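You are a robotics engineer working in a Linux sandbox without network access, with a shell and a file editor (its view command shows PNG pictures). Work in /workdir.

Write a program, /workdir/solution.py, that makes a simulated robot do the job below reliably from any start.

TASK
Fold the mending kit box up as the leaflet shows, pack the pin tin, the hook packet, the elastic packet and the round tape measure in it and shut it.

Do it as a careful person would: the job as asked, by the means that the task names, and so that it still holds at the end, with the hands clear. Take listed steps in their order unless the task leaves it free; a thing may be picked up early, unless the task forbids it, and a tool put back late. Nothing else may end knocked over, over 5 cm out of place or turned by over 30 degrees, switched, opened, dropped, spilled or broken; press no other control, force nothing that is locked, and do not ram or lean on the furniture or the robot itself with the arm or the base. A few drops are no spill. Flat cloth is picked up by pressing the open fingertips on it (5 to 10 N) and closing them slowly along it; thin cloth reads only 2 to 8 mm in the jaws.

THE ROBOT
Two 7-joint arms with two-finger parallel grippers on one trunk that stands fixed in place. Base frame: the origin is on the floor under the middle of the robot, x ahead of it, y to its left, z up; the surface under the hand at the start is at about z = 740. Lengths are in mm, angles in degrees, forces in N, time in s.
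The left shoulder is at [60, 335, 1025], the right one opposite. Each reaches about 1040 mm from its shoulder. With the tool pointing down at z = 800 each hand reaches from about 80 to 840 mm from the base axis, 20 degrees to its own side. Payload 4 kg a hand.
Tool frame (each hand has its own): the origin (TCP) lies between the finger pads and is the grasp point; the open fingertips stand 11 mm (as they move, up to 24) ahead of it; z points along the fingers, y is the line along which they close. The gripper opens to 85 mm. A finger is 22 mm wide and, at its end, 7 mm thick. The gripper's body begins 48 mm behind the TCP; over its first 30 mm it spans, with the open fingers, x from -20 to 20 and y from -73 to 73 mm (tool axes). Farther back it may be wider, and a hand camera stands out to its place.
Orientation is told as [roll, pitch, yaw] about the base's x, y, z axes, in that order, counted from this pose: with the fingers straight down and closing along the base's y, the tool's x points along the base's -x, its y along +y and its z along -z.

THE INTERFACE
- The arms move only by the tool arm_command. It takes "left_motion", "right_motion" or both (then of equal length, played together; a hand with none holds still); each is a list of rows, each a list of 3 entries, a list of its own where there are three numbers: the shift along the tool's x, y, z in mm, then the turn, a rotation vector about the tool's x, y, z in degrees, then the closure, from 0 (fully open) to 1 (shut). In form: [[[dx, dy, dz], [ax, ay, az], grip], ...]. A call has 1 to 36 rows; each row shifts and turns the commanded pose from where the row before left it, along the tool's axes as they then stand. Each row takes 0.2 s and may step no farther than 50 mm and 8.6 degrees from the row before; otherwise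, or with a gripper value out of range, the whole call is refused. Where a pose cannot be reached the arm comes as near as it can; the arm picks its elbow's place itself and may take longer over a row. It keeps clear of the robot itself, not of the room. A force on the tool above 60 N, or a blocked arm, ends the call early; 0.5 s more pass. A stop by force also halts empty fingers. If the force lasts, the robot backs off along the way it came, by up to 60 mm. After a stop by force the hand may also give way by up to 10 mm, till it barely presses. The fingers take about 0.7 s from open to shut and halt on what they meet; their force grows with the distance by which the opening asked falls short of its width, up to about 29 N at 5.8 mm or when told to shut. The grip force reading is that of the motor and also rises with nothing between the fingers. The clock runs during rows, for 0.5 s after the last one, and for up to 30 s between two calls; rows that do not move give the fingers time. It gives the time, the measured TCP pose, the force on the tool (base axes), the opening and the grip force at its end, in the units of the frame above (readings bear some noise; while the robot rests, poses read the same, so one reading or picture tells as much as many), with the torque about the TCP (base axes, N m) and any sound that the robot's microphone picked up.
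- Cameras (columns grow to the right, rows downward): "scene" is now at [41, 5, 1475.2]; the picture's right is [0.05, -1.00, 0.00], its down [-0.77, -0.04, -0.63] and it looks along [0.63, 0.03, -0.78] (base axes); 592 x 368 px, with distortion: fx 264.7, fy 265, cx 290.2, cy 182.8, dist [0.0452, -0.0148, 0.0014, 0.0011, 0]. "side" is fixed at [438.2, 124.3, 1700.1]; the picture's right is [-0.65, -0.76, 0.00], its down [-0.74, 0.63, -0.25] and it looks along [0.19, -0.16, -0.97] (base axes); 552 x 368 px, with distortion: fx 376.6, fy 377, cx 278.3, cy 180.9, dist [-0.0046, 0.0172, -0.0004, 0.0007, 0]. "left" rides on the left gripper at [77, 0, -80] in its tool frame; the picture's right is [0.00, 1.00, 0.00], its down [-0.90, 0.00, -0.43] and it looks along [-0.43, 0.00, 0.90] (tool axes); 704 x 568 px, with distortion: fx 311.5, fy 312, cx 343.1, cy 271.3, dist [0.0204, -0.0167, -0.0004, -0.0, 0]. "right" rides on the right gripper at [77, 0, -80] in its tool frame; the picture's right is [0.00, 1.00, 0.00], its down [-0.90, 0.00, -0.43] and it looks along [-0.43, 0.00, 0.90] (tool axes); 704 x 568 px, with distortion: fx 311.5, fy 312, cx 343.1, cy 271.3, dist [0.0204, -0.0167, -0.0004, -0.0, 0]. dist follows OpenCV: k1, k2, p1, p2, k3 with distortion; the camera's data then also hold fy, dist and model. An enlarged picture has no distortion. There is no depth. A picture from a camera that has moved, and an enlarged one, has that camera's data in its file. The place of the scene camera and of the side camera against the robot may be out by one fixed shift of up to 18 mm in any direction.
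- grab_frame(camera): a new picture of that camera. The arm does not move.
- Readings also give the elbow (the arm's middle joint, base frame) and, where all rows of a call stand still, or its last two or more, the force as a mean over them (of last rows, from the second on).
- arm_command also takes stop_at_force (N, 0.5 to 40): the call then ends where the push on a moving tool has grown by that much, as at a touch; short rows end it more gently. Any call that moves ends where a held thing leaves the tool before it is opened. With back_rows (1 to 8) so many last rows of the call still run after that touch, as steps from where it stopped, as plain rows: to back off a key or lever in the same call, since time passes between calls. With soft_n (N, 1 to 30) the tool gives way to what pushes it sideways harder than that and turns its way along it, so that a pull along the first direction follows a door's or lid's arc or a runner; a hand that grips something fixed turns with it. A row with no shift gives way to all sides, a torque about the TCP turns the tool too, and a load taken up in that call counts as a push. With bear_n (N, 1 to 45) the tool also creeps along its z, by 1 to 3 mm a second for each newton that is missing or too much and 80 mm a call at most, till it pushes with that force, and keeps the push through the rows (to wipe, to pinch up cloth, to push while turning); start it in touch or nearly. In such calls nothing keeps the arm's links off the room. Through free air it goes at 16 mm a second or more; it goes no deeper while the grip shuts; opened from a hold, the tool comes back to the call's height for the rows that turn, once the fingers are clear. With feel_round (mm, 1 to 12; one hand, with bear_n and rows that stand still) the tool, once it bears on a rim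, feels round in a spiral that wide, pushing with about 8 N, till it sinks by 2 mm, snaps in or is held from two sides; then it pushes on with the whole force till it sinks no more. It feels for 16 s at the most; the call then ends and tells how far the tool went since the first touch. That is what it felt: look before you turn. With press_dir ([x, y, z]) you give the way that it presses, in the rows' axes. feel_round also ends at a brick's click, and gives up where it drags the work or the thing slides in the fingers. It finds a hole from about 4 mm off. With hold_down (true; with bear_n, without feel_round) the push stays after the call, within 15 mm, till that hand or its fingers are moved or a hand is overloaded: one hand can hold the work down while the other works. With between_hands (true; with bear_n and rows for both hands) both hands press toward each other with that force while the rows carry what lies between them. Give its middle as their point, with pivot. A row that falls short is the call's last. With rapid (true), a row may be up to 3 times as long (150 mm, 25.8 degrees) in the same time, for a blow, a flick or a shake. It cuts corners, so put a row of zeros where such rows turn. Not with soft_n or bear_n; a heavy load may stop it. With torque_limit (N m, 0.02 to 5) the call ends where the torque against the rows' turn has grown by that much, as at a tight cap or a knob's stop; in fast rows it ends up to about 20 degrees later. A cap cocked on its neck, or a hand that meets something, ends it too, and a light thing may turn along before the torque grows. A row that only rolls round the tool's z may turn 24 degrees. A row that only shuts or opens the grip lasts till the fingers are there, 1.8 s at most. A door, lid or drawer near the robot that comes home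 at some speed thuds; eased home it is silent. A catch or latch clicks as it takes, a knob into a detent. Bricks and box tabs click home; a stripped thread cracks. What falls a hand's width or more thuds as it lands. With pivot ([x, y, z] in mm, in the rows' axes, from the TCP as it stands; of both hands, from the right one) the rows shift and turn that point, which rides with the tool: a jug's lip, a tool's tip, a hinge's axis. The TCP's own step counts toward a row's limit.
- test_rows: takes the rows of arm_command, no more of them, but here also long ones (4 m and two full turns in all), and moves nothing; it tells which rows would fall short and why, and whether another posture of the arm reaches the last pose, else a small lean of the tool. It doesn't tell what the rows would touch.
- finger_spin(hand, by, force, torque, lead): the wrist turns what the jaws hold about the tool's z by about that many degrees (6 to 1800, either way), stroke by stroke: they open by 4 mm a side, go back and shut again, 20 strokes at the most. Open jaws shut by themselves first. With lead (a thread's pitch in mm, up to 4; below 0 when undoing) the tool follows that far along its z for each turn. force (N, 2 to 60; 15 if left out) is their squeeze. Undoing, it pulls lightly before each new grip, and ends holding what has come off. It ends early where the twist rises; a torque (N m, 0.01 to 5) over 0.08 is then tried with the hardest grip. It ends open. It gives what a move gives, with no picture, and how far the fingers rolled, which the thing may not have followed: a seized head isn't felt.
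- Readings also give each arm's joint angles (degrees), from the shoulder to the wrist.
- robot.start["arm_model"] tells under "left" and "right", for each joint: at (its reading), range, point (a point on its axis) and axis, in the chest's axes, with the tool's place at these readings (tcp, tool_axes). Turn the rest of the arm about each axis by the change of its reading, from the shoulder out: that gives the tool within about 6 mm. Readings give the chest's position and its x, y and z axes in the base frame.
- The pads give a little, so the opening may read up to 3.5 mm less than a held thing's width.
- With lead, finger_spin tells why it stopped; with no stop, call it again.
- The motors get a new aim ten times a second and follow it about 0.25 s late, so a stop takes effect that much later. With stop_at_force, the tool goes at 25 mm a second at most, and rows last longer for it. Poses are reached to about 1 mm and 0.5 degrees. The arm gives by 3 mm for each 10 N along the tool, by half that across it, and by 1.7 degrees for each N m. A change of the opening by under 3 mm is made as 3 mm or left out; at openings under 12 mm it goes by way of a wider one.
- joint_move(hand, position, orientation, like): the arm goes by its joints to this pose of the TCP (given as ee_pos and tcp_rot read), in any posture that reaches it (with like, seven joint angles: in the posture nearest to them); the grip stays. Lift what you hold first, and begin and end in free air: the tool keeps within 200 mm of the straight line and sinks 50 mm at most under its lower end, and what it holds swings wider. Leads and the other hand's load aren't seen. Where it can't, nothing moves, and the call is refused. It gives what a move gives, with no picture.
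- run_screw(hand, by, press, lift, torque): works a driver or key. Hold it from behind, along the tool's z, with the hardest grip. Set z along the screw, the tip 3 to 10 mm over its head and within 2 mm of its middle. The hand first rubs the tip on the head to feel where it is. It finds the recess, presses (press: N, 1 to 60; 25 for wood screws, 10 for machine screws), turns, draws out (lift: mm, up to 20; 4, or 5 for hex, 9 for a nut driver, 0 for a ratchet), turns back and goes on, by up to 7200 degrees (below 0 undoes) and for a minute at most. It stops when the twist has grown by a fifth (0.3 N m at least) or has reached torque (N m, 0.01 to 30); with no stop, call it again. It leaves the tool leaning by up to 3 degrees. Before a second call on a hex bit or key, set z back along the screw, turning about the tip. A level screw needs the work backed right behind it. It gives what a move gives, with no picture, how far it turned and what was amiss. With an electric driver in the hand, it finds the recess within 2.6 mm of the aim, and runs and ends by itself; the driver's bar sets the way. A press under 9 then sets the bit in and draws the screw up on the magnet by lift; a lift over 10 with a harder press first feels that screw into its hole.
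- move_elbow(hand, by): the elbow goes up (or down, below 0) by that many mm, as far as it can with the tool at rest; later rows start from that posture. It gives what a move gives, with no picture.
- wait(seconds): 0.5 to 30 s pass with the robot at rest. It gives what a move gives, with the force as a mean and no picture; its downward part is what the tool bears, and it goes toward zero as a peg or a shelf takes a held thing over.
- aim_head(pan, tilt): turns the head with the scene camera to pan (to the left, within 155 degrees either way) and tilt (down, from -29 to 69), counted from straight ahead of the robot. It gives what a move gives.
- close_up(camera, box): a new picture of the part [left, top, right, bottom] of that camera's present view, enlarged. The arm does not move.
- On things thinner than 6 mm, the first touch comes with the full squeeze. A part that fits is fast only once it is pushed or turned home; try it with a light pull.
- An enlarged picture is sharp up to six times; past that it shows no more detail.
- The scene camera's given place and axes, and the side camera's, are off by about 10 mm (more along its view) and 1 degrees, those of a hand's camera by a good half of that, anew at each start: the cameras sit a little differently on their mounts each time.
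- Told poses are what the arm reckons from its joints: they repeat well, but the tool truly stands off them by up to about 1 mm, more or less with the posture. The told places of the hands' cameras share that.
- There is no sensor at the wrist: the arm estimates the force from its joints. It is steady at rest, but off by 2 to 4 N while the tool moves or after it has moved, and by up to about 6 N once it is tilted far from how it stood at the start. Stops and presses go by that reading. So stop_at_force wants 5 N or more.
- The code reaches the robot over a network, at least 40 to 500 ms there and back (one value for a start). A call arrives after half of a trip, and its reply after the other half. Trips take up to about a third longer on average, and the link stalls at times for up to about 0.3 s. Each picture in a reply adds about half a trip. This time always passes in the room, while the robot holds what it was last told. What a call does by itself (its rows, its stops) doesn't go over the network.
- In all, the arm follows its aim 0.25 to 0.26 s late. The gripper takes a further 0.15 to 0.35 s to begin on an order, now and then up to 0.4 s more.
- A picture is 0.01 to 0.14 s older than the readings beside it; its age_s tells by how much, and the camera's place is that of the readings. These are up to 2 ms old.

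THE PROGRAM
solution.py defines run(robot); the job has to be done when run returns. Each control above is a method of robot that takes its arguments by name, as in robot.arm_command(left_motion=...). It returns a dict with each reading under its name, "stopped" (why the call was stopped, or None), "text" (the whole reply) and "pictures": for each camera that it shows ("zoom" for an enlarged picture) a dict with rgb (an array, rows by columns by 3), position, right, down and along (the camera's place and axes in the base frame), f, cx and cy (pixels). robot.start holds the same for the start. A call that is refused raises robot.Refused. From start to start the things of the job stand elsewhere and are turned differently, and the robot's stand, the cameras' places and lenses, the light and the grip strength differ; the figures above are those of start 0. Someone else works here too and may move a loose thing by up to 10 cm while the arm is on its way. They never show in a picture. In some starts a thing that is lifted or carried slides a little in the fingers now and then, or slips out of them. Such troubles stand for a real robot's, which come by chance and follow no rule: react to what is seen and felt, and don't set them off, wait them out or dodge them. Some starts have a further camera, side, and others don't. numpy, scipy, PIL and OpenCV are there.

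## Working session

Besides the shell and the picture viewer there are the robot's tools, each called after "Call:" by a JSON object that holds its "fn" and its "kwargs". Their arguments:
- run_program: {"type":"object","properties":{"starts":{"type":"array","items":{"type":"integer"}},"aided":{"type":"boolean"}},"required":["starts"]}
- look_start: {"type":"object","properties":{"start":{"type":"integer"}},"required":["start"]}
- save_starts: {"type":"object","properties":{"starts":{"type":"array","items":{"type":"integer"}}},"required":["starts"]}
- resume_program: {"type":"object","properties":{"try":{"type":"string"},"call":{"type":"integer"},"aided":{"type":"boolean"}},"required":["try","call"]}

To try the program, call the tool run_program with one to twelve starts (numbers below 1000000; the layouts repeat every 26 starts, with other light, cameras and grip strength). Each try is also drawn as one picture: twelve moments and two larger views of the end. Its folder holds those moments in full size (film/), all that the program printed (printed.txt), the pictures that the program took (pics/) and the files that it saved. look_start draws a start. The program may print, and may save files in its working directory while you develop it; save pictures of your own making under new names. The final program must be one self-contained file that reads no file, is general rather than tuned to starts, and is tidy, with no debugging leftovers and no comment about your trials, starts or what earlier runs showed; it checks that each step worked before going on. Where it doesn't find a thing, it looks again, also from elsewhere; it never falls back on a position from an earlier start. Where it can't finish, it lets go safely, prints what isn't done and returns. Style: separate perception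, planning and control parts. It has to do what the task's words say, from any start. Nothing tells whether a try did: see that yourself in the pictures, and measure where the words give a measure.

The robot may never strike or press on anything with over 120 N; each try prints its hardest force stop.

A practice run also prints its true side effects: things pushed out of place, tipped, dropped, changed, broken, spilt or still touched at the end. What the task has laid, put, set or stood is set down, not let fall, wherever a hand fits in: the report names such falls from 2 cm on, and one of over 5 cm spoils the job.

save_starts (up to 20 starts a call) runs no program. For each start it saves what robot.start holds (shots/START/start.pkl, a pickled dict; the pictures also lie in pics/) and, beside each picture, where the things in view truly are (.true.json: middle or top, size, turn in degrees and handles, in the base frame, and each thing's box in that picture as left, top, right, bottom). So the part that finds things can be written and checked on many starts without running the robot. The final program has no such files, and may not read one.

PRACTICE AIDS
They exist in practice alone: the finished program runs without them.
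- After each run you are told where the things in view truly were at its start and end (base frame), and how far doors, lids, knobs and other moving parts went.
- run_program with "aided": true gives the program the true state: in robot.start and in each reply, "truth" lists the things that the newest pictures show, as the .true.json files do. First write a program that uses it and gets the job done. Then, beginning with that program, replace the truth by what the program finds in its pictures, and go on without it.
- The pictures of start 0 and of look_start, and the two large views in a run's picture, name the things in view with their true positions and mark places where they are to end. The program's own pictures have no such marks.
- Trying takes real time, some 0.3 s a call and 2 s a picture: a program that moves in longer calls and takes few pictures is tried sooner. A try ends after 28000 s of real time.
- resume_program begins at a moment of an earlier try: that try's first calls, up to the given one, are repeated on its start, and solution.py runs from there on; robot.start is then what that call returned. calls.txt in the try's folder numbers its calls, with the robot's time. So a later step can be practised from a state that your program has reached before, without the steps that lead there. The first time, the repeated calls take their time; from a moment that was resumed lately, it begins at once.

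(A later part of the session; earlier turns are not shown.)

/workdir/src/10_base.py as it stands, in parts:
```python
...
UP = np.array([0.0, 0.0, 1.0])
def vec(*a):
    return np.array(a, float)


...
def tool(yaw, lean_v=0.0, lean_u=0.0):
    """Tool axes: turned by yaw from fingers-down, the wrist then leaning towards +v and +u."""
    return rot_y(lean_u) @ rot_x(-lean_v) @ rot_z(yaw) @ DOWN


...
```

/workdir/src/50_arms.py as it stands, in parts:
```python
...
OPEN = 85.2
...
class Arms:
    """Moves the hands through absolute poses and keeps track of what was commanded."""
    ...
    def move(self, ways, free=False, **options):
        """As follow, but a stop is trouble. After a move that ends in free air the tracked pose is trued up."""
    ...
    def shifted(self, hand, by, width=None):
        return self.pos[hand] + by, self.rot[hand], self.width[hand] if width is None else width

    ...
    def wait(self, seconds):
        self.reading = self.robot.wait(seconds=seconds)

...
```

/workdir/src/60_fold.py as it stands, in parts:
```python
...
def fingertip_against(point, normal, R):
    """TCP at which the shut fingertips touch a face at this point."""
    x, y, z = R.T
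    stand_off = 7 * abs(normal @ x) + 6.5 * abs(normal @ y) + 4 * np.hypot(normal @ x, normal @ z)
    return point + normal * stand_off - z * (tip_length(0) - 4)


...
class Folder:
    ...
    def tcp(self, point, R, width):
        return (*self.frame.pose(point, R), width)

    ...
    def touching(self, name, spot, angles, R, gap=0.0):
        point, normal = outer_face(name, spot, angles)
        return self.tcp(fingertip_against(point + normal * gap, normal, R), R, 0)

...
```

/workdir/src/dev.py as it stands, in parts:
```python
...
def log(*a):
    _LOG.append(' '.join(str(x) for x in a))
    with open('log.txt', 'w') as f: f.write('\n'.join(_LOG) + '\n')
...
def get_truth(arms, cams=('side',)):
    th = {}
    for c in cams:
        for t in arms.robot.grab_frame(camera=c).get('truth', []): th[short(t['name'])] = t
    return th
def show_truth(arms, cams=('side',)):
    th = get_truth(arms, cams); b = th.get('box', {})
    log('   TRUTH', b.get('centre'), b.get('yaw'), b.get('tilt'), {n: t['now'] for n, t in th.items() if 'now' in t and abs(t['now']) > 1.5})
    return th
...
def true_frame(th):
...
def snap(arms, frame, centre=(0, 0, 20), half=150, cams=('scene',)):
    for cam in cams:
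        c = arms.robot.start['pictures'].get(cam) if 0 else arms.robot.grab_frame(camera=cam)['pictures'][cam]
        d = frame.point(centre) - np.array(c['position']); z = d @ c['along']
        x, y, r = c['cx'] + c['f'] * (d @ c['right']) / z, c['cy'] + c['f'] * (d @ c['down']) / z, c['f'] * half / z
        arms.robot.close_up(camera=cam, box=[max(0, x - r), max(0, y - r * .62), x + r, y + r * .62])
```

```bash
cd /workdir; ls; ls runs; cat mk.sh lg.sh
```

```text
exp.py
kin.py
lg.sh
lib0.py
mk.sh
pics
runs
shots
solution.py
src
start0
tmp
002_start0
003_start5
004_start5
005_start5
006_start5
007_start5
008_start5
009_start5
010_start5
011_start5
012_start5
013_start5
014_start5
015_start19
016_start19
017_start19
018_start19
019_start19
020_start19
021_start19
022_start19
023_start19
024_start19
#!/bin/bash
# mk.sh exp.py : development build
cd /workdir; cat src/[0-9]*.py src/dev.py $1 > solution.py; python3 -c "import solution"
#!/bin/bash
R=$(ls -d /workdir/runs/* | tail -1); echo $R; cat $R/log.txt | sed "s/left /l./g; s/right /r./g; s/front ear/fe/g; s/back ear/be/g; s/ wall//g; s/[\x27,]/ /g; s/ : /:/g; s/  */ /g" | cut -c1-${1:-220}
```

```bash
cd /workdir; cat src/10_base.py src/20_model.py src/50_arms.py
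```

```text
import numpy as np
import cv2
from scipy.spatial.transform import Rotation

# ---------------------------------------------------------------- geometry
DOWN = np.diag([-1.0, 1.0, -1.0])
UP = np.array([0.0, 0.0, 1.0])


def vec(*a):
    return np.array(a, float)


def turn(axis, deg):
    axis = np.asarray(axis, float)
    return Rotation.from_rotvec(axis / np.linalg.norm(axis) * np.radians(deg)).as_matrix()


def rot_x(deg):
    return turn((1, 0, 0), deg)


def rot_y(deg):
    return turn((0, 1, 0), deg)


def rot_z(deg):
    return turn((0, 0, 1), deg)


def rotvec(R):
    return np.degrees(Rotation.from_matrix(R).as_rotvec())


def from_rotvec(deg):
    return Rotation.from_rotvec(np.radians(deg)).as_matrix()


def from_rpy(rpy):
    return Rotation.from_euler("xyz", rpy, degrees=True).as_matrix() @ DOWN


def sind(deg):
    return np.sin(np.radians(deg))


def cosd(deg):
    return np.cos(np.radians(deg))


def wrap(deg, span=360.0):
    return (deg + span / 2) % span - span / 2


def tool(yaw, lean_v=0.0, lean_u=0.0):
    """Tool axes: turned by yaw from fingers-down, the wrist then leaning towards +v and +u."""
    return rot_y(lean_u) @ rot_x(-lean_v) @ rot_z(yaw) @ DOWN


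def tip_length(width):
    """How far the fingertips stand ahead of the TCP at this opening."""
    return np.sqrt(57.5 ** 2 - (width / 2 - 5.7) ** 2) - 32.8


def pad_corner(R, width, side):
    """Offset from the TCP of the lowest point of the face of the pad that lies towards `side`."""
    x, y, z = R.T
    sign = np.sign(y @ side) if width > 0 else 0.0
    lean = abs(x[2]) / np.hypot(x[2], z[2])
    across = -np.sign(x[2]) * (9.0 * min(1.0, lean / 0.1) + 2.0 * lean)
    ahead = tip_length(width) - 2.0 + 2.0 * np.sqrt(1 - lean ** 2)
    return x * across + y * sign * width / 2 + z * ahead


class Frame:
    """The box's frame: u away from the robot, v towards the lid, z up from the table.

    With the lid on the right this frame is left-handed, so that one plan serves both ways round.
    """

    def __init__(self, x, y, yaw, side, z):
        self.x, self.y, self.yaw, self.side, self.z = x, y, yaw, side, z
        self.axes = rot_z(yaw) @ np.diag([1.0, side, 1.0])
        self.origin = vec(x, y, z)
        self.lid_hand, self.front_hand = ("left", "right") if side > 0 else ("right", "left")

    def point(self, p):
        return self.origin + np.asarray(p, float) @ self.axes.T

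    def local(self, p):
        return (np.asarray(p, float) - self.origin) @ self.axes

    def pose(self, p, R):
        return self.point(p), self.axes @ R @ np.diag([1.0, self.side, 1.0])

# ---------------------------------------------------------------- the blank
CARD = 3.0
NEAR, FAR = -1, 1


def both_sides(half):
    """A symmetric outline from its half with u > 0."""
    return half + [(-u, v) for u, v in reversed(half)]


def blank_panels():
    """name: (parent, a point on the crease, the direction away from the crease, the outline), lying flat."""
    panels = {
        "floor": (None, (0, 0), (0, 1), both_sides([(86.5, -76.5), (86.5, 76.5)])),
        "front": ("floor", (0, -76.5), (0, -1), both_sides([(86.5, -125.5), (86.5, -76.5)])),
        "rim": ("front", (0, -125.5), (0, -1), both_sides([(82, -132.2), (82, -125.5)])),
        "inner": ("rim", (0, -132.2), (0, -1),
                  both_sides([(31, -178), (33, -181), (60, -181), (62, -178), (79, -178), (82, -132.2)])),
        "back": ("floor", (0, 76.5), (0, 1), both_sides([(86.5, 76.5), (86.5, 125.5)])),
        "lid": ("back", (0, 125.5), (0, 1), both_sides([(82, 125.5), (82, 268.6)])),
        "flap": ("lid", (0, 268.6), (0, 1), both_sides([(77, 268.6), (66, 308.6)])),
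    }
    for s in (NEAR, FAR):
        def mirrored(points):
            return [(s * u, v) for u, v in points[::s]]
        panels["side", s] = ("floor", (s * 86.5, 0), (s, 0), mirrored([(86.5, -73), (135, -73), (135, 73), (86.5, 73)]))
        panels["front ear", s] = (("side", s), (s * 110, -73), (0, -1),
                                  mirrored([(88, -132), (123, -132), (132.5, -112), (132.5, -73), (88, -73)]))
        panels["back ear", s] = (("side", s), (s * 110, 73), (0, 1),
                                 mirrored([(89, 73), (133, 73), (133, 108), (123.5, 128), (89, 128)]))
        panels["wing", s] = ("lid", (s * 82, 197), (s, 0),
                             mirrored([(82, 131), (97, 137), (109, 147), (118, 160), (123, 175), (123, 244), (82, 260)]))
    return panels


PANELS = blank_panels()


def panel_pose(name, angles):
    """Rotation and shift that take a point of the flat blank to its place with the creases at these angles."""
    parent, point, out, _ = PANELS[name]
    if parent is None:
        return np.eye(3), np.zeros(3)
    R0, t0 = panel_pose(parent, angles)
    R = turn((out[1], -out[0], 0), angles.get(name, 0.0))
    pivot = vec(*point, CARD / 2)
    return R0 @ R, R0 @ (pivot - R @ pivot) + t0


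def outer_face(name, spot, angles):
    """Where a spot of a panel's outer face is, and the face's normal."""
    R, t = panel_pose(name, angles)
    return R @ vec(*spot, 0) + t, -R[:, 2]



# ---------------------------------------------------------------- control: the arms
HANDS = ("left", "right")
OPEN = 85.2


class Trouble(Exception):
    """A step did not come out as it should."""


def split_turn(hand, R):
    """The tool's lean (a rotation vector) and its yaw, unwrapped to the range of this hand's wrist."""
    z = R[:, 2]
    axis = np.cross(-UP, z)
    size = np.linalg.norm(axis)
    lean = axis / size * np.degrees(np.arctan2(size, -z[2])) if size > 1e-9 else np.zeros(3)
    flat = from_rotvec(lean).T @ R @ DOWN
    middle = 120.0 if hand == "left" else -120.0
    return lean, middle + wrap(np.degrees(np.arctan2(flat[1, 0], flat[0, 0])) - middle)


class Arms:
    """Moves the hands through absolute poses and keeps track of what was commanded."""

    def __init__(self, robot):
        self.robot = robot
        self.reading = robot.start
        self.pos, self.rot = {}, {}
        self.width = {h: min(OPEN, max(0.0, robot.start[h + "_gripper_width"])) for h in HANDS}
        for hand in HANDS:
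            self.adopt(hand)

    def measured(self, hand):
        return vec(*self.reading[hand + "_ee_pos"]), from_rpy(self.reading[hand + "_tcp_rot"])

    def force(self, hand):
        return vec(*self.reading[hand + "_ft_force"])

    def opening(self, hand):
        return self.reading[hand + "_gripper_width"]

    def adopt(self, hand):
        self.pos[hand], self.rot[hand] = self.measured(hand)

    def _steps(self, hand, way, step, swing):
        p0, R0, w0 = self.pos[hand], self.rot[hand], self.width[hand]
        steps = []
        for p, R, w in way:
            (lean0, yaw0), (lean, yaw) = split_turn(hand, R0), split_turn(hand, R)
            angle = np.linalg.norm(lean - lean0) * 0.6 + np.hypot(np.linalg.norm(lean - lean0) * 0.4, yaw - yaw0)
            n = max(1, int(np.ceil(max(np.linalg.norm(p - p0) / step, angle / swing))))
            for t in np.arange(1, n + 1) / n:
                steps.append((p0 + (p - p0) * t,
                              from_rotvec(lean0 + (lean - lean0) * t) @ rot_z(yaw0 + (yaw - yaw0) * t) @ DOWN,
                              w0 + (w - w0) * t))
            p0, R0, w0 = p, R, w
        return steps

    def _row(self, hand, p, R, width):
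        before = self.rot[hand]
        row = [(before.T @ (p - self.pos[hand])).tolist(), rotvec(before.T @ R).tolist(),
               float(np.clip(1 - width / OPEN, 0, 1))]
        self.pos[hand], self.rot[hand], self.width[hand] = p, R, width
        return row

    def follow(self, ways, step=40.0, swing=7.5, still=0, **options):
        """Takes each hand through its list of (position, axes, opening). Gives why it stopped, or None."""
        steps = {h: self._steps(h, way, step, swing) for h, way in ways.items()}
        count = max(map(len, steps.values())) + still
        for first in range(0, count, 36):
            rows = {h + "_motion": [self._row(h, *s[min(i, len(s) - 1)]) for i in range(first, min(first + 36, count))]
                    for h, s in steps.items()}
            self.reading = self.robot.arm_command(**rows, **options)
            log_move(self, ways)
            why = self.reading["stopped"]
            short = [line for line in self.reading["text"].split("\n") if "out of reach" in line]
            if why or short:
                for hand in HANDS if why else ways:
                    self.adopt(hand)
                return why or short[0]
        return None

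    def move(self, ways, free=False, **options):
        """As follow, but a stop is trouble. After a move that ends in free air the tracked pose is trued up."""
        why = self.follow(ways, **options)
        if why:
            raise Trouble(why)
        if free:
            for hand in ways:
                p, R = self.measured(hand)
                if np.linalg.norm(p - self.pos[hand]) > 1.5 or np.linalg.norm(rotvec(R.T @ self.rot[hand])) > 0.7:
                    self.adopt(hand)

    def shifted(self, hand, by, width=None):
        return self.pos[hand] + by, self.rot[hand], self.width[hand] if width is None else width

    def make_good(self, hand, limit):
        """Pushes on by as much as the arm has given way, so that the tool gets to where it was sent."""
        goal = self.pos[hand]
        for _ in range(3):
            lag = goal - self.measured(hand)[0]
            spare = limit - np.linalg.norm(self.force(hand))
            if np.linalg.norm(lag) < 1.2 or spare < 2:
                return
            self.move({hand: [self.shifted(hand, lag * min(1.2, spare / 2 / np.linalg.norm(lag)))]}, step=4)

    def wait(self, seconds):
        self.reading = self.robot.wait(seconds=seconds)

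    def bear_down(self, hand, newtons, shift=(0, 0, 0), rows=7):
        """Presses straight down with a hand that is about to touch, and keeps pressing."""
        down = (self.rot[hand].T @ -UP).tolist()
        self.move({hand: [self.shifted(hand, np.asarray(shift))]}, still=rows, bear_n=newtons, hold_down=True, press_dir=down)
        self.adopt(hand)

    def brace(self, hand, newtons, pull):
        """Has a hand that bears down also push sideways with this force."""
        for _ in range(3):
            missing = (pull + self.force(hand)) * (1, 1, 0)
            if np.linalg.norm(missing) < 3:
                return
            self.bear_down(hand, newtons, missing / 3.0, rows=2)

    def let_up(self, hand, height=75.0):
        self.move({hand: [self.shifted(hand, UP * 25)]}, step=8)
        self.move({hand: [self.shifted(hand, UP * (height - 25))]})
        self.adopt(hand)
```

```bash
cd /workdir; cat src/60_fold.py src/dev.py exp.py
```

```text
# ---------------------------------------------------------------- planning
def leaning(R, towards, deg):
    """These tool axes with the wrist leaning further towards a level direction."""
    return turn(np.cross(UP, towards), deg) @ R


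def fingertip_against(point, normal, R):
    """TCP at which the shut fingertips touch a face at this point."""
    x, y, z = R.T
    stand_off = 7 * abs(normal @ x) + 6.5 * abs(normal @ y) + 4 * np.hypot(normal @ x, normal @ z)
    return point + normal * stand_off - z * (tip_length(0) - 4)


def on_flap(radius, angle):
    """(Outwards from the crease, up from the table) of a point of the outer face of a flap at this angle."""
    return radius * cosd(angle) + 1.5 * sind(angle), 1.5 + radius * sind(angle) - 1.5 * cosd(angle)


class Folder:
    def __init__(self, arms, frame):
        self.arms, self.frame = arms, frame

    def tcp(self, point, R, width):
        return (*self.frame.pose(point, R), width)

    def at(self, point, R, width, side=(0, 0, 0)):
        """The pose that puts the lowest edge of a pad at this point of the box's frame."""
        return self.tcp(np.asarray(point, float) - pad_corner(R, width, vec(*side)), R, width)

    def touching(self, name, spot, angles, R, gap=0.0):
        point, normal = outer_face(name, spot, angles)
        return self.tcp(fingertip_against(point + normal * gap, normal, R), R, 0)

    def pad(self, crease, out, R):
        """Gives poses of the outer pad from (outwards from a crease, up from the table, lean outwards, opening)."""
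        crease, out = vec(*crease, 0), vec(*out, 0)
        return lambda o, z, lean, width=OPEN: self.at(crease + out * o + UP * z, leaning(R, out, lean), width, out)

    def hold(self, hand, u, v, R, z=3.0, newtons=40):
        self.arms.move({hand: [self.at((u, v, 90), R, 0)]}, free=True)
        self.arms.move({hand: [self.at((u, v, z + 9), R, 0), self.at((u, v, z), R, 0)]}, step=20)
        self.arms.bear_down(hand, newtons)
        self.holder = hand

    def pry(self, hand, pose, out, length, angle=40, bite=10.0):
        arms = self.arms
        out = self.frame.axes @ vec(*out, 0)
        arms.brace(self.holder, 40, out * 6)
        arms.move({hand: [pose(length + 8, 80, 3)]}, free=True)
        for attempt in range(3):
            arms.move({hand: [pose(length + 8, 8, 3)]}, free=True)
            z = -2.0 - 1.5 * out[0]
            arms.move({hand: [pose(length + 5, z, 3), pose(length - bite, z, 3)]}, step=5)
            arms.move({hand: [pose(*(vec(*on_flap(length - bite, a)) + (0, z + 1)), 3) for a in np.arange(0, angle + 1, 4)]})
            held = arms.force(hand) @ out > 4.5
            show_truth(arms)
            arms.move({hand: [pose(*on_flap(length + 10, angle), 3), pose(length + 12, 12, 3)]}, step=8, free=True)
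            if held:
                return

    def fold_flat_flap(self, hand, crease, out, length, R, to_angle):
        arms, pose = self.arms, self.pad(crease, out, R)
        self.pry(hand, pose, out, length)
        r = length - 9
        arc = [pose(*on_flap(r, a), np.interp(a, [10, 40, 110], [14, 22, 8]), np.interp(a, [40, 120], [OPEN, 30]))
               for a in np.r_[10:to_angle:10, to_angle]]
        arms.move({hand: [pose(length + 4, 1.5, 10), pose(r, 1.5, 14)] + arc}, step=8)
        arms.make_good(hand, 38)
        arms.wait(4)
        show_truth(arms)
        back = [pose(*on_flap(r, a), 8, 30) for a in np.r_[to_angle - 15:84:-15]]
        arms.move({hand: back + [pose(12, length + 25, 8, 30)]}, step=15, free=True)

    def fold_ear(self, hand, end, s, to_angle):
        name, sign = (end + " ear", s), (1 if end == "back" else -1)
        yaw0 = sign * (180 - 90 * s)

        def pose(angle, width, up=0.0):
            R, t = panel_pose(name, {("side", s): 89, name: angle})
            point = R @ vec(s * 110, sign * (73 + 46), CARD / 2) + t
            return self.tcp(vec(*point[:2], 14 + tip_length(0) + up), tool(yaw0 + sign * s * max(angle, -12)), width)

        arms = self.arms
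        arms.move({hand: [pose(-35, 44, 55)]}, free=True)
        arms.move({hand: [pose(-35, 44)]}, step=15)
        arms.move({hand: [pose(-35, 0)]})
        arms.move({hand: [pose(a, 0) for a in np.r_[-26:to_angle:7, to_angle]]})
        arms.wait(5)
        show_truth(arms)
        arms.move({hand: [pose(a, 0) for a in np.r_[to_angle:88:-7, 88]]})
        arms.move({hand: [pose(88, 24)]})
        arms.move({hand: [pose(88, 24, 55)]}, step=20, free=True)

    def raise_front(self, hand):
        arms, R = self.arms, tool(-180)
        pose = self.pad((0, -129), (0, -1), R)
        self.pry(hand, pose, (0, -1), 49, angle=48)
        way = [pose(55, 2.5, 25), pose(38, 2.5, 25)]
        for f in np.r_[5:86:10]:
            point, _ = outer_face("inner", (0, -162), {"front": f, "rim": 5, "inner": 8})
            way.append(pose(-129 - point[1], point[2], np.interp(f, [5, 45], [25, 40])))
        arms.move({hand: way}, step=10)
        show_truth(arms)
        arms.move({hand: [pose(30, 75, 45), pose(95, 60, 45)]}, step=15, free=True)
        arms.move({hand: [arms.shifted(hand, 0, 0)]})
        show_truth(arms)

    def curl_inner(self, hand):
        arms, R = self.arms, tool(-180)

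        def pose(front, curl, lean, gap=0.0):
            angles = {"front": front, "rim": curl, "inner": curl}
            return self.touching("inner", (0, -165), angles, leaning(R, vec(0, -1, 0), lean), gap)

        p, R1, _ = pose(25, 6, 60, 6)
        arms.move({hand: [(p - self.frame.axes[:, 1] * 50, R1, 0), (p, R1, 0)]}, step=15, free=True)
        way = [pose(f, 6, np.interp(f, [25, 60], [60, 45])) for f in np.r_[25:91:8.1]]
        way += [pose(90, c, np.interp(c, [20, 60], [45, 15])) for c in np.r_[12:73:6]]
        arms.move({hand: way[:15]}, step=10)
        show_truth(arms)
        arms.move({hand: way[15:]}, step=10)
        arms.wait(5)
        show_truth(arms)
        snap(arms, self.frame)
        p, R1, _ = pose(60, 35, 40, 25)
        arms.move({hand: way[:14:-1] + [(p, R1, 0)]}, step=15, free=True)
        show_truth(arms)
        arms.move({hand: [self.pad((0, -76.5), (0, -1), R)(100, 70, 45)]}, step=15, free=True)

    def lock_front(self, hand):
        arms = self.arms
        pose = self.pad((0, -76.5), (0, -1), tool(-180))
        arms.move({hand: [pose(85, 18, 45), pose(*on_flap(37, 25), 45)]}, step=15, free=True)
        arms.move({hand: [pose(*on_flap(37, a), 45) for a in np.r_[30:91:7.5]] + [pose(-2, 38, 45)]})
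        arms.move({hand: [pose(-2, 38, 45, 50)]}, step=2)
        arms.move({hand: [pose(-1, 38, 20, 44), pose(0, 33, 0, 38), pose(0.5, 5, 0, 38)]}, step=5, swing=4)
        for width in (30, 24, 18, 12):
            arms.move({hand: [pose(0.5, 4, 0, width)]}, still=3)
        p, R, _ = pose(1.5, 4, 0, 10)
        arms.move({hand: [(p, R, 0)]}, still=3)
        show_truth(arms)

    def grip_front(self, hand):
        def pose(z, width):
            return self.tcp(vec(0, -73.2, z + tip_length(0)), tool(-180), width)
        self.arms.move({hand: [pose(75, 34)]}, free=True)
        self.arms.move({hand: [pose(18, 34)]}, step=15)
        self.arms.move({hand: [pose(18, 0)]})

    def let_go(self, hand):
        self.arms.move({hand: [self.arms.shifted(hand, 0, 34)]})
        self.arms.move({hand: [self.arms.shifted(hand, UP * 70)]}, step=20, free=True)



# ---- development only
_LOG = []
def log(*a):
    _LOG.append(' '.join(str(x) for x in a))
    with open('log.txt', 'w') as f: f.write('\n'.join(_LOG) + '\n')
def log_move(arms, ways):
    r = arms.reading
    extra = [l[:150] for l in r['text'].split('\n') if l.startswith(('left hand','right hand')) or not l.startswith(('left', 'right', 'time', 'chest', 'head', 'stop'))]
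    s = f"t{r['time']:.0f}"
    for h in ways:
        p, R = arms.measured(h)
        s += f" {h[0]} {np.round(p).astype(int).tolist()} e{np.round(p - arms.pos[h], 1).tolist()} F{np.round(arms.force(h)).astype(int).tolist()} w{r[h + '_gripper_width']:.0f}".replace(', ', ',')
    log(s, r['stopped'] or '', extra or '')
def short(n): return n.replace('mending kit box', '').strip() or 'box'
def get_truth(arms, cams=('side',)):
    th = {}
    for c in cams:
        for t in arms.robot.grab_frame(camera=c).get('truth', []): th[short(t['name'])] = t
    return th
def show_truth(arms, cams=('side',)):
    th = get_truth(arms, cams); b = th.get('box', {})
    log('   TRUTH', b.get('centre'), b.get('yaw'), b.get('tilt'), {n: t['now'] for n, t in th.items() if 'now' in t and abs(t['now']) > 1.5})
    return th
PIV = {'box': (0, 0), 'back wall': (0, 76.6), 'front wall': (0, -76.5), 'left side': (-86.5, 0), 'right side': (86.5, 0)}
FLAT = {'lid': (0, 125.6), 'lid flap': (0, 268.6), 'left lid wing': (-82, 197.4), 'right lid wing': (82, 197.4), 'wall top': (0, -125.4), 'inner wall': (0, -132.2)}
def true_frame(th):
    A, B = [], []
    for n, t in th.items():
        p = t.get('pivot', t.get('centre'))
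        if n in PIV or (n in FLAT and p[2] < 743): A.append({**PIV, **FLAT}[n]); B.append(p[:2])
    A, B = np.array(A, float), np.array(B, float); a = A - A.mean(0); b = B - B.mean(0)
    yaw = np.degrees(np.arctan2((a[:, 0] * b[:, 1] - a[:, 1] * b[:, 0]).sum(), (a * b).sum())) if len(A) > 2 else th['box']['yaw']
    o = B.mean(0) - rot_z(yaw)[:2, :2] @ A.mean(0); side = 1 if abs(yaw) < 90 else -1
    return Frame(o[0], o[1], wrap(yaw, 180), side, 740.)
def snap(arms, frame, centre=(0, 0, 20), half=150, cams=('scene',)):
    for cam in cams:
        c = arms.robot.start['pictures'].get(cam) if 0 else arms.robot.grab_frame(camera=cam)['pictures'][cam]
        d = frame.point(centre) - np.array(c['position']); z = d @ c['along']
        x, y, r = c['cx'] + c['f'] * (d @ c['right']) / z, c['cy'] + c['f'] * (d @ c['down']) / z, c['f'] * half / z
        arms.robot.close_up(camera=cam, box=[max(0, x - r), max(0, y - r * .62), x + r, y + r * .62])
SLOTS = {'pin tin': (-34, 35, 90, 48), 'hook packet': (-37, -30, 180, 38), 'elastic packet': (37, -30, 180, 36), 'round tape measure': (34, 35, 90, 50)}
def run(robot):
    arms = Arms(robot); th0 = get_truth(arms, ('side', 'scene')); f = true_frame(th0); k = Folder(arms, f)
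    L, F = f.lid_hand, f.front_hand
    k.hold(F, 0, 165, tool(-90, -40))
    for s in (-1, 1):
        k.frame = true_frame(show_truth(arms))
        k.fold_flat_flap(L, (82 * s, 213), (s, 0), 41, tool(90, 35), 155)
    k.frame = true_frame(show_truth(arms))
    arms.move({L: [k.at((60, 330, 130), tool(180), OPEN)]}, free=True)
    k.fold_flat_flap(L, (0, 268.6), (0, 1), 40, tool(180), 177)
    arms.move({L: [k.at((0, 340, 130), tool(90, 60), 0)]}, free=True)
    arms.brace(F, 40, vec(0, 0, 0))
    arms.let_up(F, 100)
    arms.move({F: [k.at((0, -70, 120), tool(-180), 34)]}, free=True)
    k.frame = true_frame(show_truth(arms))
    k.grip_front(F)
    p0, R0, w = arms.shifted(F, 0)
    pivot = k.frame.point((0, -78, 0)); axis = k.frame.axes[:, 0] * k.frame.side
    def tilted(a):
        Q = turn(axis, a); return pivot + Q @ (p0 - pivot) + UP * a * 0.1, Q @ R0, w
    arms.move({F: [tilted(a) for a in (4, 8, 12, 15)]})
    R = tool(90, 60)
    arms.move({L: [k.at((0, 320, 12), R, 0), k.at((0, 250, 12), R, 0)]}, step=20, free=True)
    arms.move({F: [tilted(a) for a in (12, 8, 4, 0)]})
    def pose(b, l, r=240): return k.touching('lid', (0, r), {'back': b, 'lid': l}, tool(90, np.interp(b + l, [30, 100, 180], [60, 40, 30])))
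    arms.move({L: [pose(b, b * .15) for b in np.r_[10:91:5]]}, step=15)
    arms.wait(3)
    show_truth(arms, ('scene',))
    arms.move({L: [pose(b, b * .15) for b in np.r_[85:34:-10]]}, step=20)
    show_truth(arms, ('scene',))
    k.let_go(F)
    park = {'left': (vec(500, 380, 1020), tool(90), OPEN), 'right': (vec(500, -330, 1020), tool(-90), OPEN)}
    arms.move({h: [arms.shifted(h, UP * 120), park[h]] for h in HANDS}, free=True)
    th = get_truth(arms, ('scene', 'side', 'left', 'right')); k.frame = f = true_frame(th)
    for name, (u, v, yaw, width) in SLOTS.items():
        t = th[name]; c = vec(*t['centre']); h = 'left' if c[1] > 0 else 'right'; sg = 1 if h == 'left' else -1
        y0 = sg * 90 if 'packet' not in name else sg * 120 + wrap(t['yaw'] - sg * 120, 180)
        z = 744 + tip_length(width); wide = min(OPEN, width + 26)
        arms.move({h: [(vec(c[0], c[1], 900), tool(y0), wide)]}, free=True)
        arms.move({h: [(vec(c[0], c[1], z), tool(y0), wide)]}, step=25)
        arms.move({h: [arms.shifted(h, 0, width - 4)]}, still=3)
        R = tool(f.yaw + sg * yaw); p = f.point((u, v, z - 740 + 3))
        arms.move({h: [arms.shifted(h, UP * 130)]})
        if h == L: arms.move({h: [(vec(c[0], c[1], 1010), R, width - 4), (vec(p[0], p[1], 1010), R, width - 4)]})
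        arms.move({h: [(p + UP * 130, R, width - 4)]}, free=True)
        arms.move({h: [(p + UP * 15, R, width - 4)]}, step=25)
        arms.move({h: [(p - UP * 0.5, R, width - 4)]}, step=6)
        arms.move({h: [arms.shifted(h, 0, width + 8)]}, still=2)
        arms.move({h: [arms.shifted(h, UP * 240), park[h]]}, free=True)
    k.frame = true_frame(show_truth(arms, ('scene', 'side')))
    snap(arms, f, centre=(0, 50, 60), half=230)
    RF = tool(-90, -40)
    def stop(gap, up=0): return k.tcp(fingertip_against(vec(0, -78 - gap, 42 + up), vec(0, -1, 0), RF), RF, 0)
    arms.move({F: [stop(25, 80), stop(25), stop(0.5)]}, step=25, free=True)
    p, R, _ = pose(40, 5)
    arms.move({L: [(p + f.axes[:, 1] * 60 + UP * 120, R, 0), (p + f.axes[:, 1] * 60, R, 0), (p, R, 0)]}, free=True)
    arms.move({L: [pose(b, b * .15) for b in np.r_[45:91:5]] + [pose(90, l) for l in np.r_[20:61:5]]}, step=15)
    show_truth(arms, ('scene', 'side'))
    snap(arms, f, centre=(0, 0, 50), half=150)
    for l in (72, 80, 90, 93, 96):
        arms.move({L: [pose(90, l)]}, step=4)
        show_truth(arms, ('scene', 'side'))
    arms.wait(6)
    snap(arms, f, centre=(0, 0, 50), half=150)
    arms.move({L: [arms.shifted(L, UP * 90)]}, step=5)
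    show_truth(arms, ('scene', 'side'))
    arms.wait(10)
    show_truth(arms, ('scene', 'side'))
    snap(arms, f, centre=(0, 0, 50), half=150)
```

```bash
cd /workdir; ls runs/024_start19 runs/024_start19/film; tail -30 runs/024_start19/calls.txt | cut -c1-200; ./lg.sh 200 | tail -40
```

```text
runs/024_start19:
calls.txt
film
film.png
log.txt
pics
printed.txt
solution.py

runs/024_start19/film:
00_248s.png
01_252s.png
02_281s.png
03_297s.png
04_313s.png
05_331s.png
06_371s.png
07_374s.png
08_377s.png
09_384s.png
10_426s.png
11_439s.png
241 383.8 s arm_command
242 383.9 s grab_frame
243 383.9 s grab_frame
244 384.0 s grab_frame
245 384.1 s grab_frame
246 386.5 s arm_command
247 388.2 s arm_command
248 391.2 s arm_command
249 392.5 s arm_command
250 394.7 s arm_command
251 396.2 s arm_command
252 397.4 s arm_command
253 399.4 s arm_command
254 403.1 s arm_command
255 404.5 s arm_command
256 406.3 s arm_command
257 408.0 s arm_command
258 409.6 s arm_command
259 412.5 s arm_command
260 414.1 s arm_command
261 415.2 s arm_command
262 417.2 s arm_command
263 421.6 s arm_command
264 424.3 s arm_command
265 426.1 s arm_command
266 428.0 s arm_command
267 430.1 s arm_command
268 436.8 s arm_command
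269 437.9 s arm_command
270 439.2 s arm_command
t352 r [569 -64 884] e[1.8 0.2 0.6] F[0 0 -1] w35 
 TRUTH [570.0 2.0 742.0] -6.0 0 { wall top:91.8 inner:87.4 front:89.4 r.fe:89.6 r.side:90.0 lid flap:102.0 l.side:91.4 r.be:87.7 l.be:82.6}
t354 r [562 -72 838] e[-0.6 -0.4 -1.8] F[1 1 1] w35 
t356 r [563 -71 784] e[-0.0 0.1 1.6] F[0 0 1] w35 
t357 r [563 -71 784] e[0.1 0.2 1.8] F[0 0 1] w10 
t359 r [561 -82 785] e[-0.4 0.0 1.5] F[1 2 -1] w10 
t362 l [595 266 773] e[-0.5 0.3 0.3] F[1 -2 -2] w0 
t364 r [563 -71 784] e[0.2 0.1 1.8] F[0 1 1] w10 
t371 l [577 75 921] e[-0.0 1.5 1.0] F[1 1 -2] w0 
 TRUTH [570.0 2.0 743.0] -5.0 1 { wall top:92.3 front:90.3 inner:88.3 lid flap:101.9 lid:11.6 r.fe:89.8 r.lid wing:89.2 l.lid wing:90.3 l.side:89.7 r.side:90.0}
t377 l [592 231 846] e[0.0 1.2 0.5] F[1 -2 -1] w0 
 TRUTH [569.0 2.0 742.0] -5.0 0 { wall top:92.2 front:89.5 inner:88.3 lid flap:101.9 r.fe:89.6 r.lid wing:89.2 l.lid wing:90.3 l.side:89.7 r.side:90.0}
t378 r [563 -71 784] e[0.1 0.1 1.8] F[2 2 -1] w34 
t380 r [562 -71 854] e[-0.2 -0.1 1.6] F[0 1 -1] w34 
t384 l [500 381 1020] e[0.4 1.0 0.1] F[2 0 0] w85 r [500 -329 1021] e[0.2 0.8 1.0] F[0 1 -1] w85 
t386 r [607 -266 901] e[0.3 0.7 1.0] F[-1 1 -1] w74 
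t388 r [607 -268 767] e[0.2 -0.7 1.2] F[0 1 0] w74 
t391 r [607 -267 767] e[0.3 -0.2 1.6] F[0 1 1] w47 
t392 r [607 -266 897] e[0.0 0.5 1.0] F[1 2 0] w47 
t395 r [540 40 898] e[0.9 0.2 -0.8] F[0 0 -1] w47 
t396 r [539 40 783] e[-0.3 0.3 -0.9] F[0 0 1] w47 
t397 r [540 40 770] e[0.7 0.3 2.1] F[0 2 4] w47 
t399 r [540 40 770] e[0.7 0.2 2.0] F[-1 1 0] w56 
t403 r [500 -330 1021] e[0.4 0.5 1.1] F[0 1 -1] w85 
t404 r [570 -367 901] e[0.4 0.3 0.7] F[0 1 1] w64 
t406 r [569 -367 768] e[-0.7 -0.4 1.0] F[0 -1 0] w64 
t408 r [570 -367 768] e[0.1 -0.3 1.2] F[-1 -1 0] w38 
t410 r [570 -367 899] e[-0.2 -0.1 2.1] F[0 1 -3] w38 
t412 r [530 -24 900] e[0.6 0.6 -0.6] F[0 -1 0] w38 
t414 r [531 -25 784] e[1.1 0.2 -0.6] F[1 0 -1] w38 
t415 r [530 -24 772] e[0.9 0.7 2.9] F[-1 1 6] w38 
t417 r [530 -24 772] e[0.9 0.8 2.9] F[1 1 1] w46 
t422 r [500 -330 1021] e[0.1 0.4 0.9] F[1 2 -1] w85 
t424 l [680 418 901] e[-0.2 0.8 0.9] F[-1 0 0] w62 
t426 l [680 418 768] e[0.0 1.1 0.4] F[1 0 2] w62 
t428 l [680 418 768] e[-0.2 0.9 0.8] F[2 1 1] w36 
t430 l [680 418 898] e[-0.4 1.1 0.4] F[0 0 1] w36 
t437 l [603 -32 1012] e[0.1 0.2 1.6] F[1 1 0] w36 
t438 l [604 -32 903] e[0.4 -0.0 2.2] F[0 2 2] w36 
t439 l [603 -32 842] e[0.2 0.3 57.0] F[1 0 0] w32 stopped in row 3 (l.hand): the held thing l.the tool; the commanded pose is now the measured one [ heard: thud ]
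```

```bash
cd /workdir; cp exp.py tmp/exp024.py; cat > exp.py <<'EOF'
SLOTS = {'round tape measure': (34, 35, 90, 50)}
def run(robot):
    arms = Arms(robot)
    park = {'left': (vec(500, 380, 1020), tool(90), OPEN), 'right': (vec(500, -330, 1020), tool(-90), OPEN)}
    arms.move({'left': [arms.shifted('left', UP * 170), park['left']]}, free=True)
    th = get_truth(arms, ('scene', 'side', 'left', 'right')); f = true_frame(th); k = Folder(arms, f)
    for n, t in th.items(): log(n, t.get('centre'), t.get('yaw'), t.get('tilt'), t.get('now'))
    L, F = f.lid_hand, f.front_hand
    snap(arms, f, centre=(0, 50, 60), half=230)
    def pose(b, l, r=240): return k.touching('lid', (0, r), {'back': b, 'lid': l}, tool(90, np.interp(b + l, [30, 100, 180], [60, 40, 30])))
    RF = tool(-90, -40)
    def stop(gap, up=0): return k.tcp(fingertip_against(vec(0, -78 - gap, 36 + up), vec(0, -1, 0), RF), RF, 0)
    arms.move({F: [stop(25, 80), stop(25), stop(0.5)]}, step=25, free=True)
    p, R, _ = pose(40, 0, 240)
    arms.move({L: [(p + f.axes[:, 1] * 70 + UP * 120, R, 0), (p + f.axes[:, 1] * 70, R, 0), (p + f.axes[:, 1] * 8, R, 0)]}, free=True)
    arms.move({L: [pose(b, b * .15) for b in np.r_[45:91:5]] + [pose(90, l) for l in np.r_[20:51:5]]}, step=15)
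    show_truth(arms, ('scene', 'side'))
    snap(arms, f, centre=(0, 0, 50), half=150)
    for l in (62, 72, 80, 87, 90, 93, 96):
        arms.move({L: [pose(90, l)]}, step=4)
        show_truth(arms, ('scene', 'side'))
    snap(arms, f, centre=(0, 0, 50), half=150)
    arms.move({L: [arms.shifted(L, UP * 90)]}, step=8)
    show_truth(arms, ('scene', 'side'))
    arms.wait(10)
    show_truth(arms, ('scene', 'side'))
    snap(arms, f, centre=(0, 0, 50), half=150)
EOF
./mk.sh exp.py
```

```text
(no output)
```

Call:
{"fn": "resume_program", "kwargs": {"try": "024_start19", "call": 270, "aided": true}}

```text
start 19: the program ran to its end; ended at 483 s after 45 calls; force stops 0; side effects: kit box lid is still touched; picture: runs/025_start19/film.png
truly, at the start (base frame, mm): mending kit box middle [567.0, 6.0, 741.0], turned -4.0 degrees; pin tin middle [607.0, -267.0, 749.0], turned -136.0 degrees; mending kit box inside top [567.0, 8.0, 743.0], turned -4.0 degrees; hook packet middle [570.0, -367.0, 749.0], turned -100.0 degrees; elastic packet middle [680.0, 417.0, 749.0], turned -139.0 degrees; round tape measure middle [546.0, 451.0, 749.0], turned 98.0 degrees; mending kit box left lid wing middle [480.0, 213.0, 741.0], turned to 0.0 degrees (shut 90.0, open 0.0); mending kit box lid middle [580.0, 203.0, 741.0], turned to 0.0 degrees (shut 90.0, open 0.0); mending kit box lid flap middle [586.0, 295.0, 741.0], turned to 0.0 degrees (shut 90.0, open 0.0); mending kit box inner wall middle [557.0, -150.0, 741.0], turned to 0.0 degrees (shut 90.0, open 0.0); mending kit box left back ear middle [463.0, 114.0, 741.0], turned to 0.0 degrees (shut 90.0, open 0.0); mending kit box wall top middle [559.0, -122.0, 741.0], turned to -0.0 degrees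 (shut 90.0, open 0.0); mending kit box back wall middle [574.0, 107.0, 741.0], turned to -0.0 degrees (shut 90.0, open 0.0); mending kit box front wall middle [560.0, -95.0, 741.0], turned to -0.0 degrees (shut 90.0, open 0.0); mending kit box left front ear middle [450.0, -89.0, 741.0], turned to -0.0 degrees (shut 90.0, open 0.0); mending kit box right lid wing middle [681.0, 200.0, 741.0], turned to 0.0 degrees (shut 90.0, open 0.0)
truly, at the end (base frame, mm): mending kit box middle [570.0, 2.0, 741.0], turned -6.0 degrees; mending kit box inside top [570.0, 4.0, 743.0], turned -6.0 degrees; hook packet middle [530.0, -24.0, 752.0], turned 174.0 degrees; elastic packet middle [606.0, -33.0, 752.0], turned -6.0 degrees; round tape measure middle [546.0, 451.0, 749.0], turned 98.0 degrees; mending kit box wall top middle [562.0, -71.0, 790.0], turned to 90.7 degrees (shut 90.0, open 0.0); mending kit box front wall middle [562.0, -74.0, 766.0], turned to 89.4 degrees (shut 90.0, open 0.0); mending kit box inner wall middle [562.0, -67.0, 766.0], turned to 88.4 degrees (shut 90.0, open 0.0); mending kit box lid flap middle [565.0, -41.0, 852.0], turned to 101.6 degrees (shut 90.0, open 0.0); mending kit box lid middle [572.0, 26.0, 830.0], turned to 63.2 degrees (shut 90.0, open 0.0); mending kit box left lid wing middle [489.0, 21.0, 817.0], turned to 90.2 degrees (shut 90.0, open 0.0); mending kit box right lid wing middle [652.0, 4.0, 817.0], turned to 89.1 degrees (shut 90.0, open 0.0); mending kit box right side middle [656.0, -6.0, 766.0], turned to 90.0 degrees (shut 90.0, open 0.0); mending kit box left side middle [483.0, 11.0, 766.0], turned to 89.7 degrees (shut 90.0, open 0.0); mending kit box back wall middle [578.0, 82.0, 766.0], turned to 82.6 degrees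 (shut 90.0, open 0.0); mending kit box left back ear middle [518.0, 82.0, 766.0], turned to 89.1 degrees (shut 90.0, open 0.0)
truly, parts that move: mending kit box left lid wing turns from 90 (shut) to 0 (open) degrees: 0 at the start, 0 to 155.7 on the way, 90.2 at the end; mending kit box lid turns from 90 (shut) to 0 (open) degrees: 0 at the start, -0.4 to 92.6 on the way, 63.2 at the end; mending kit box lid flap turns from 90 (shut) to 0 (open) degrees: 0 at the start, 0 to 172 on the way, 101.6 at the end; mending kit box inner wall turns from 90 (shut) to 0 (open) degrees: 0 at the start, 0 to 88.6 on the way, 88.4 at the end; mending kit box left back ear turns from 90 (shut) to 0 (open) degrees: 0 at the start, 0 to 90.1 on the way, 89.1 at the end; mending kit box wall top turns from 90 (shut) to 0 (open) degrees: -0 at the start, -0 to 92.3 on the way, 90.7 at the end; mending kit box back wall turns from 90 (shut) to 0 (open) degrees: -0 at the start, -1.4 to 90.5 on the way, 82.6 at the end; mending kit box front wall turns from 90 (shut) to 0 (open) degrees: -0 at the start, -0 to 90.4 on the way, 89.4 at the end
```

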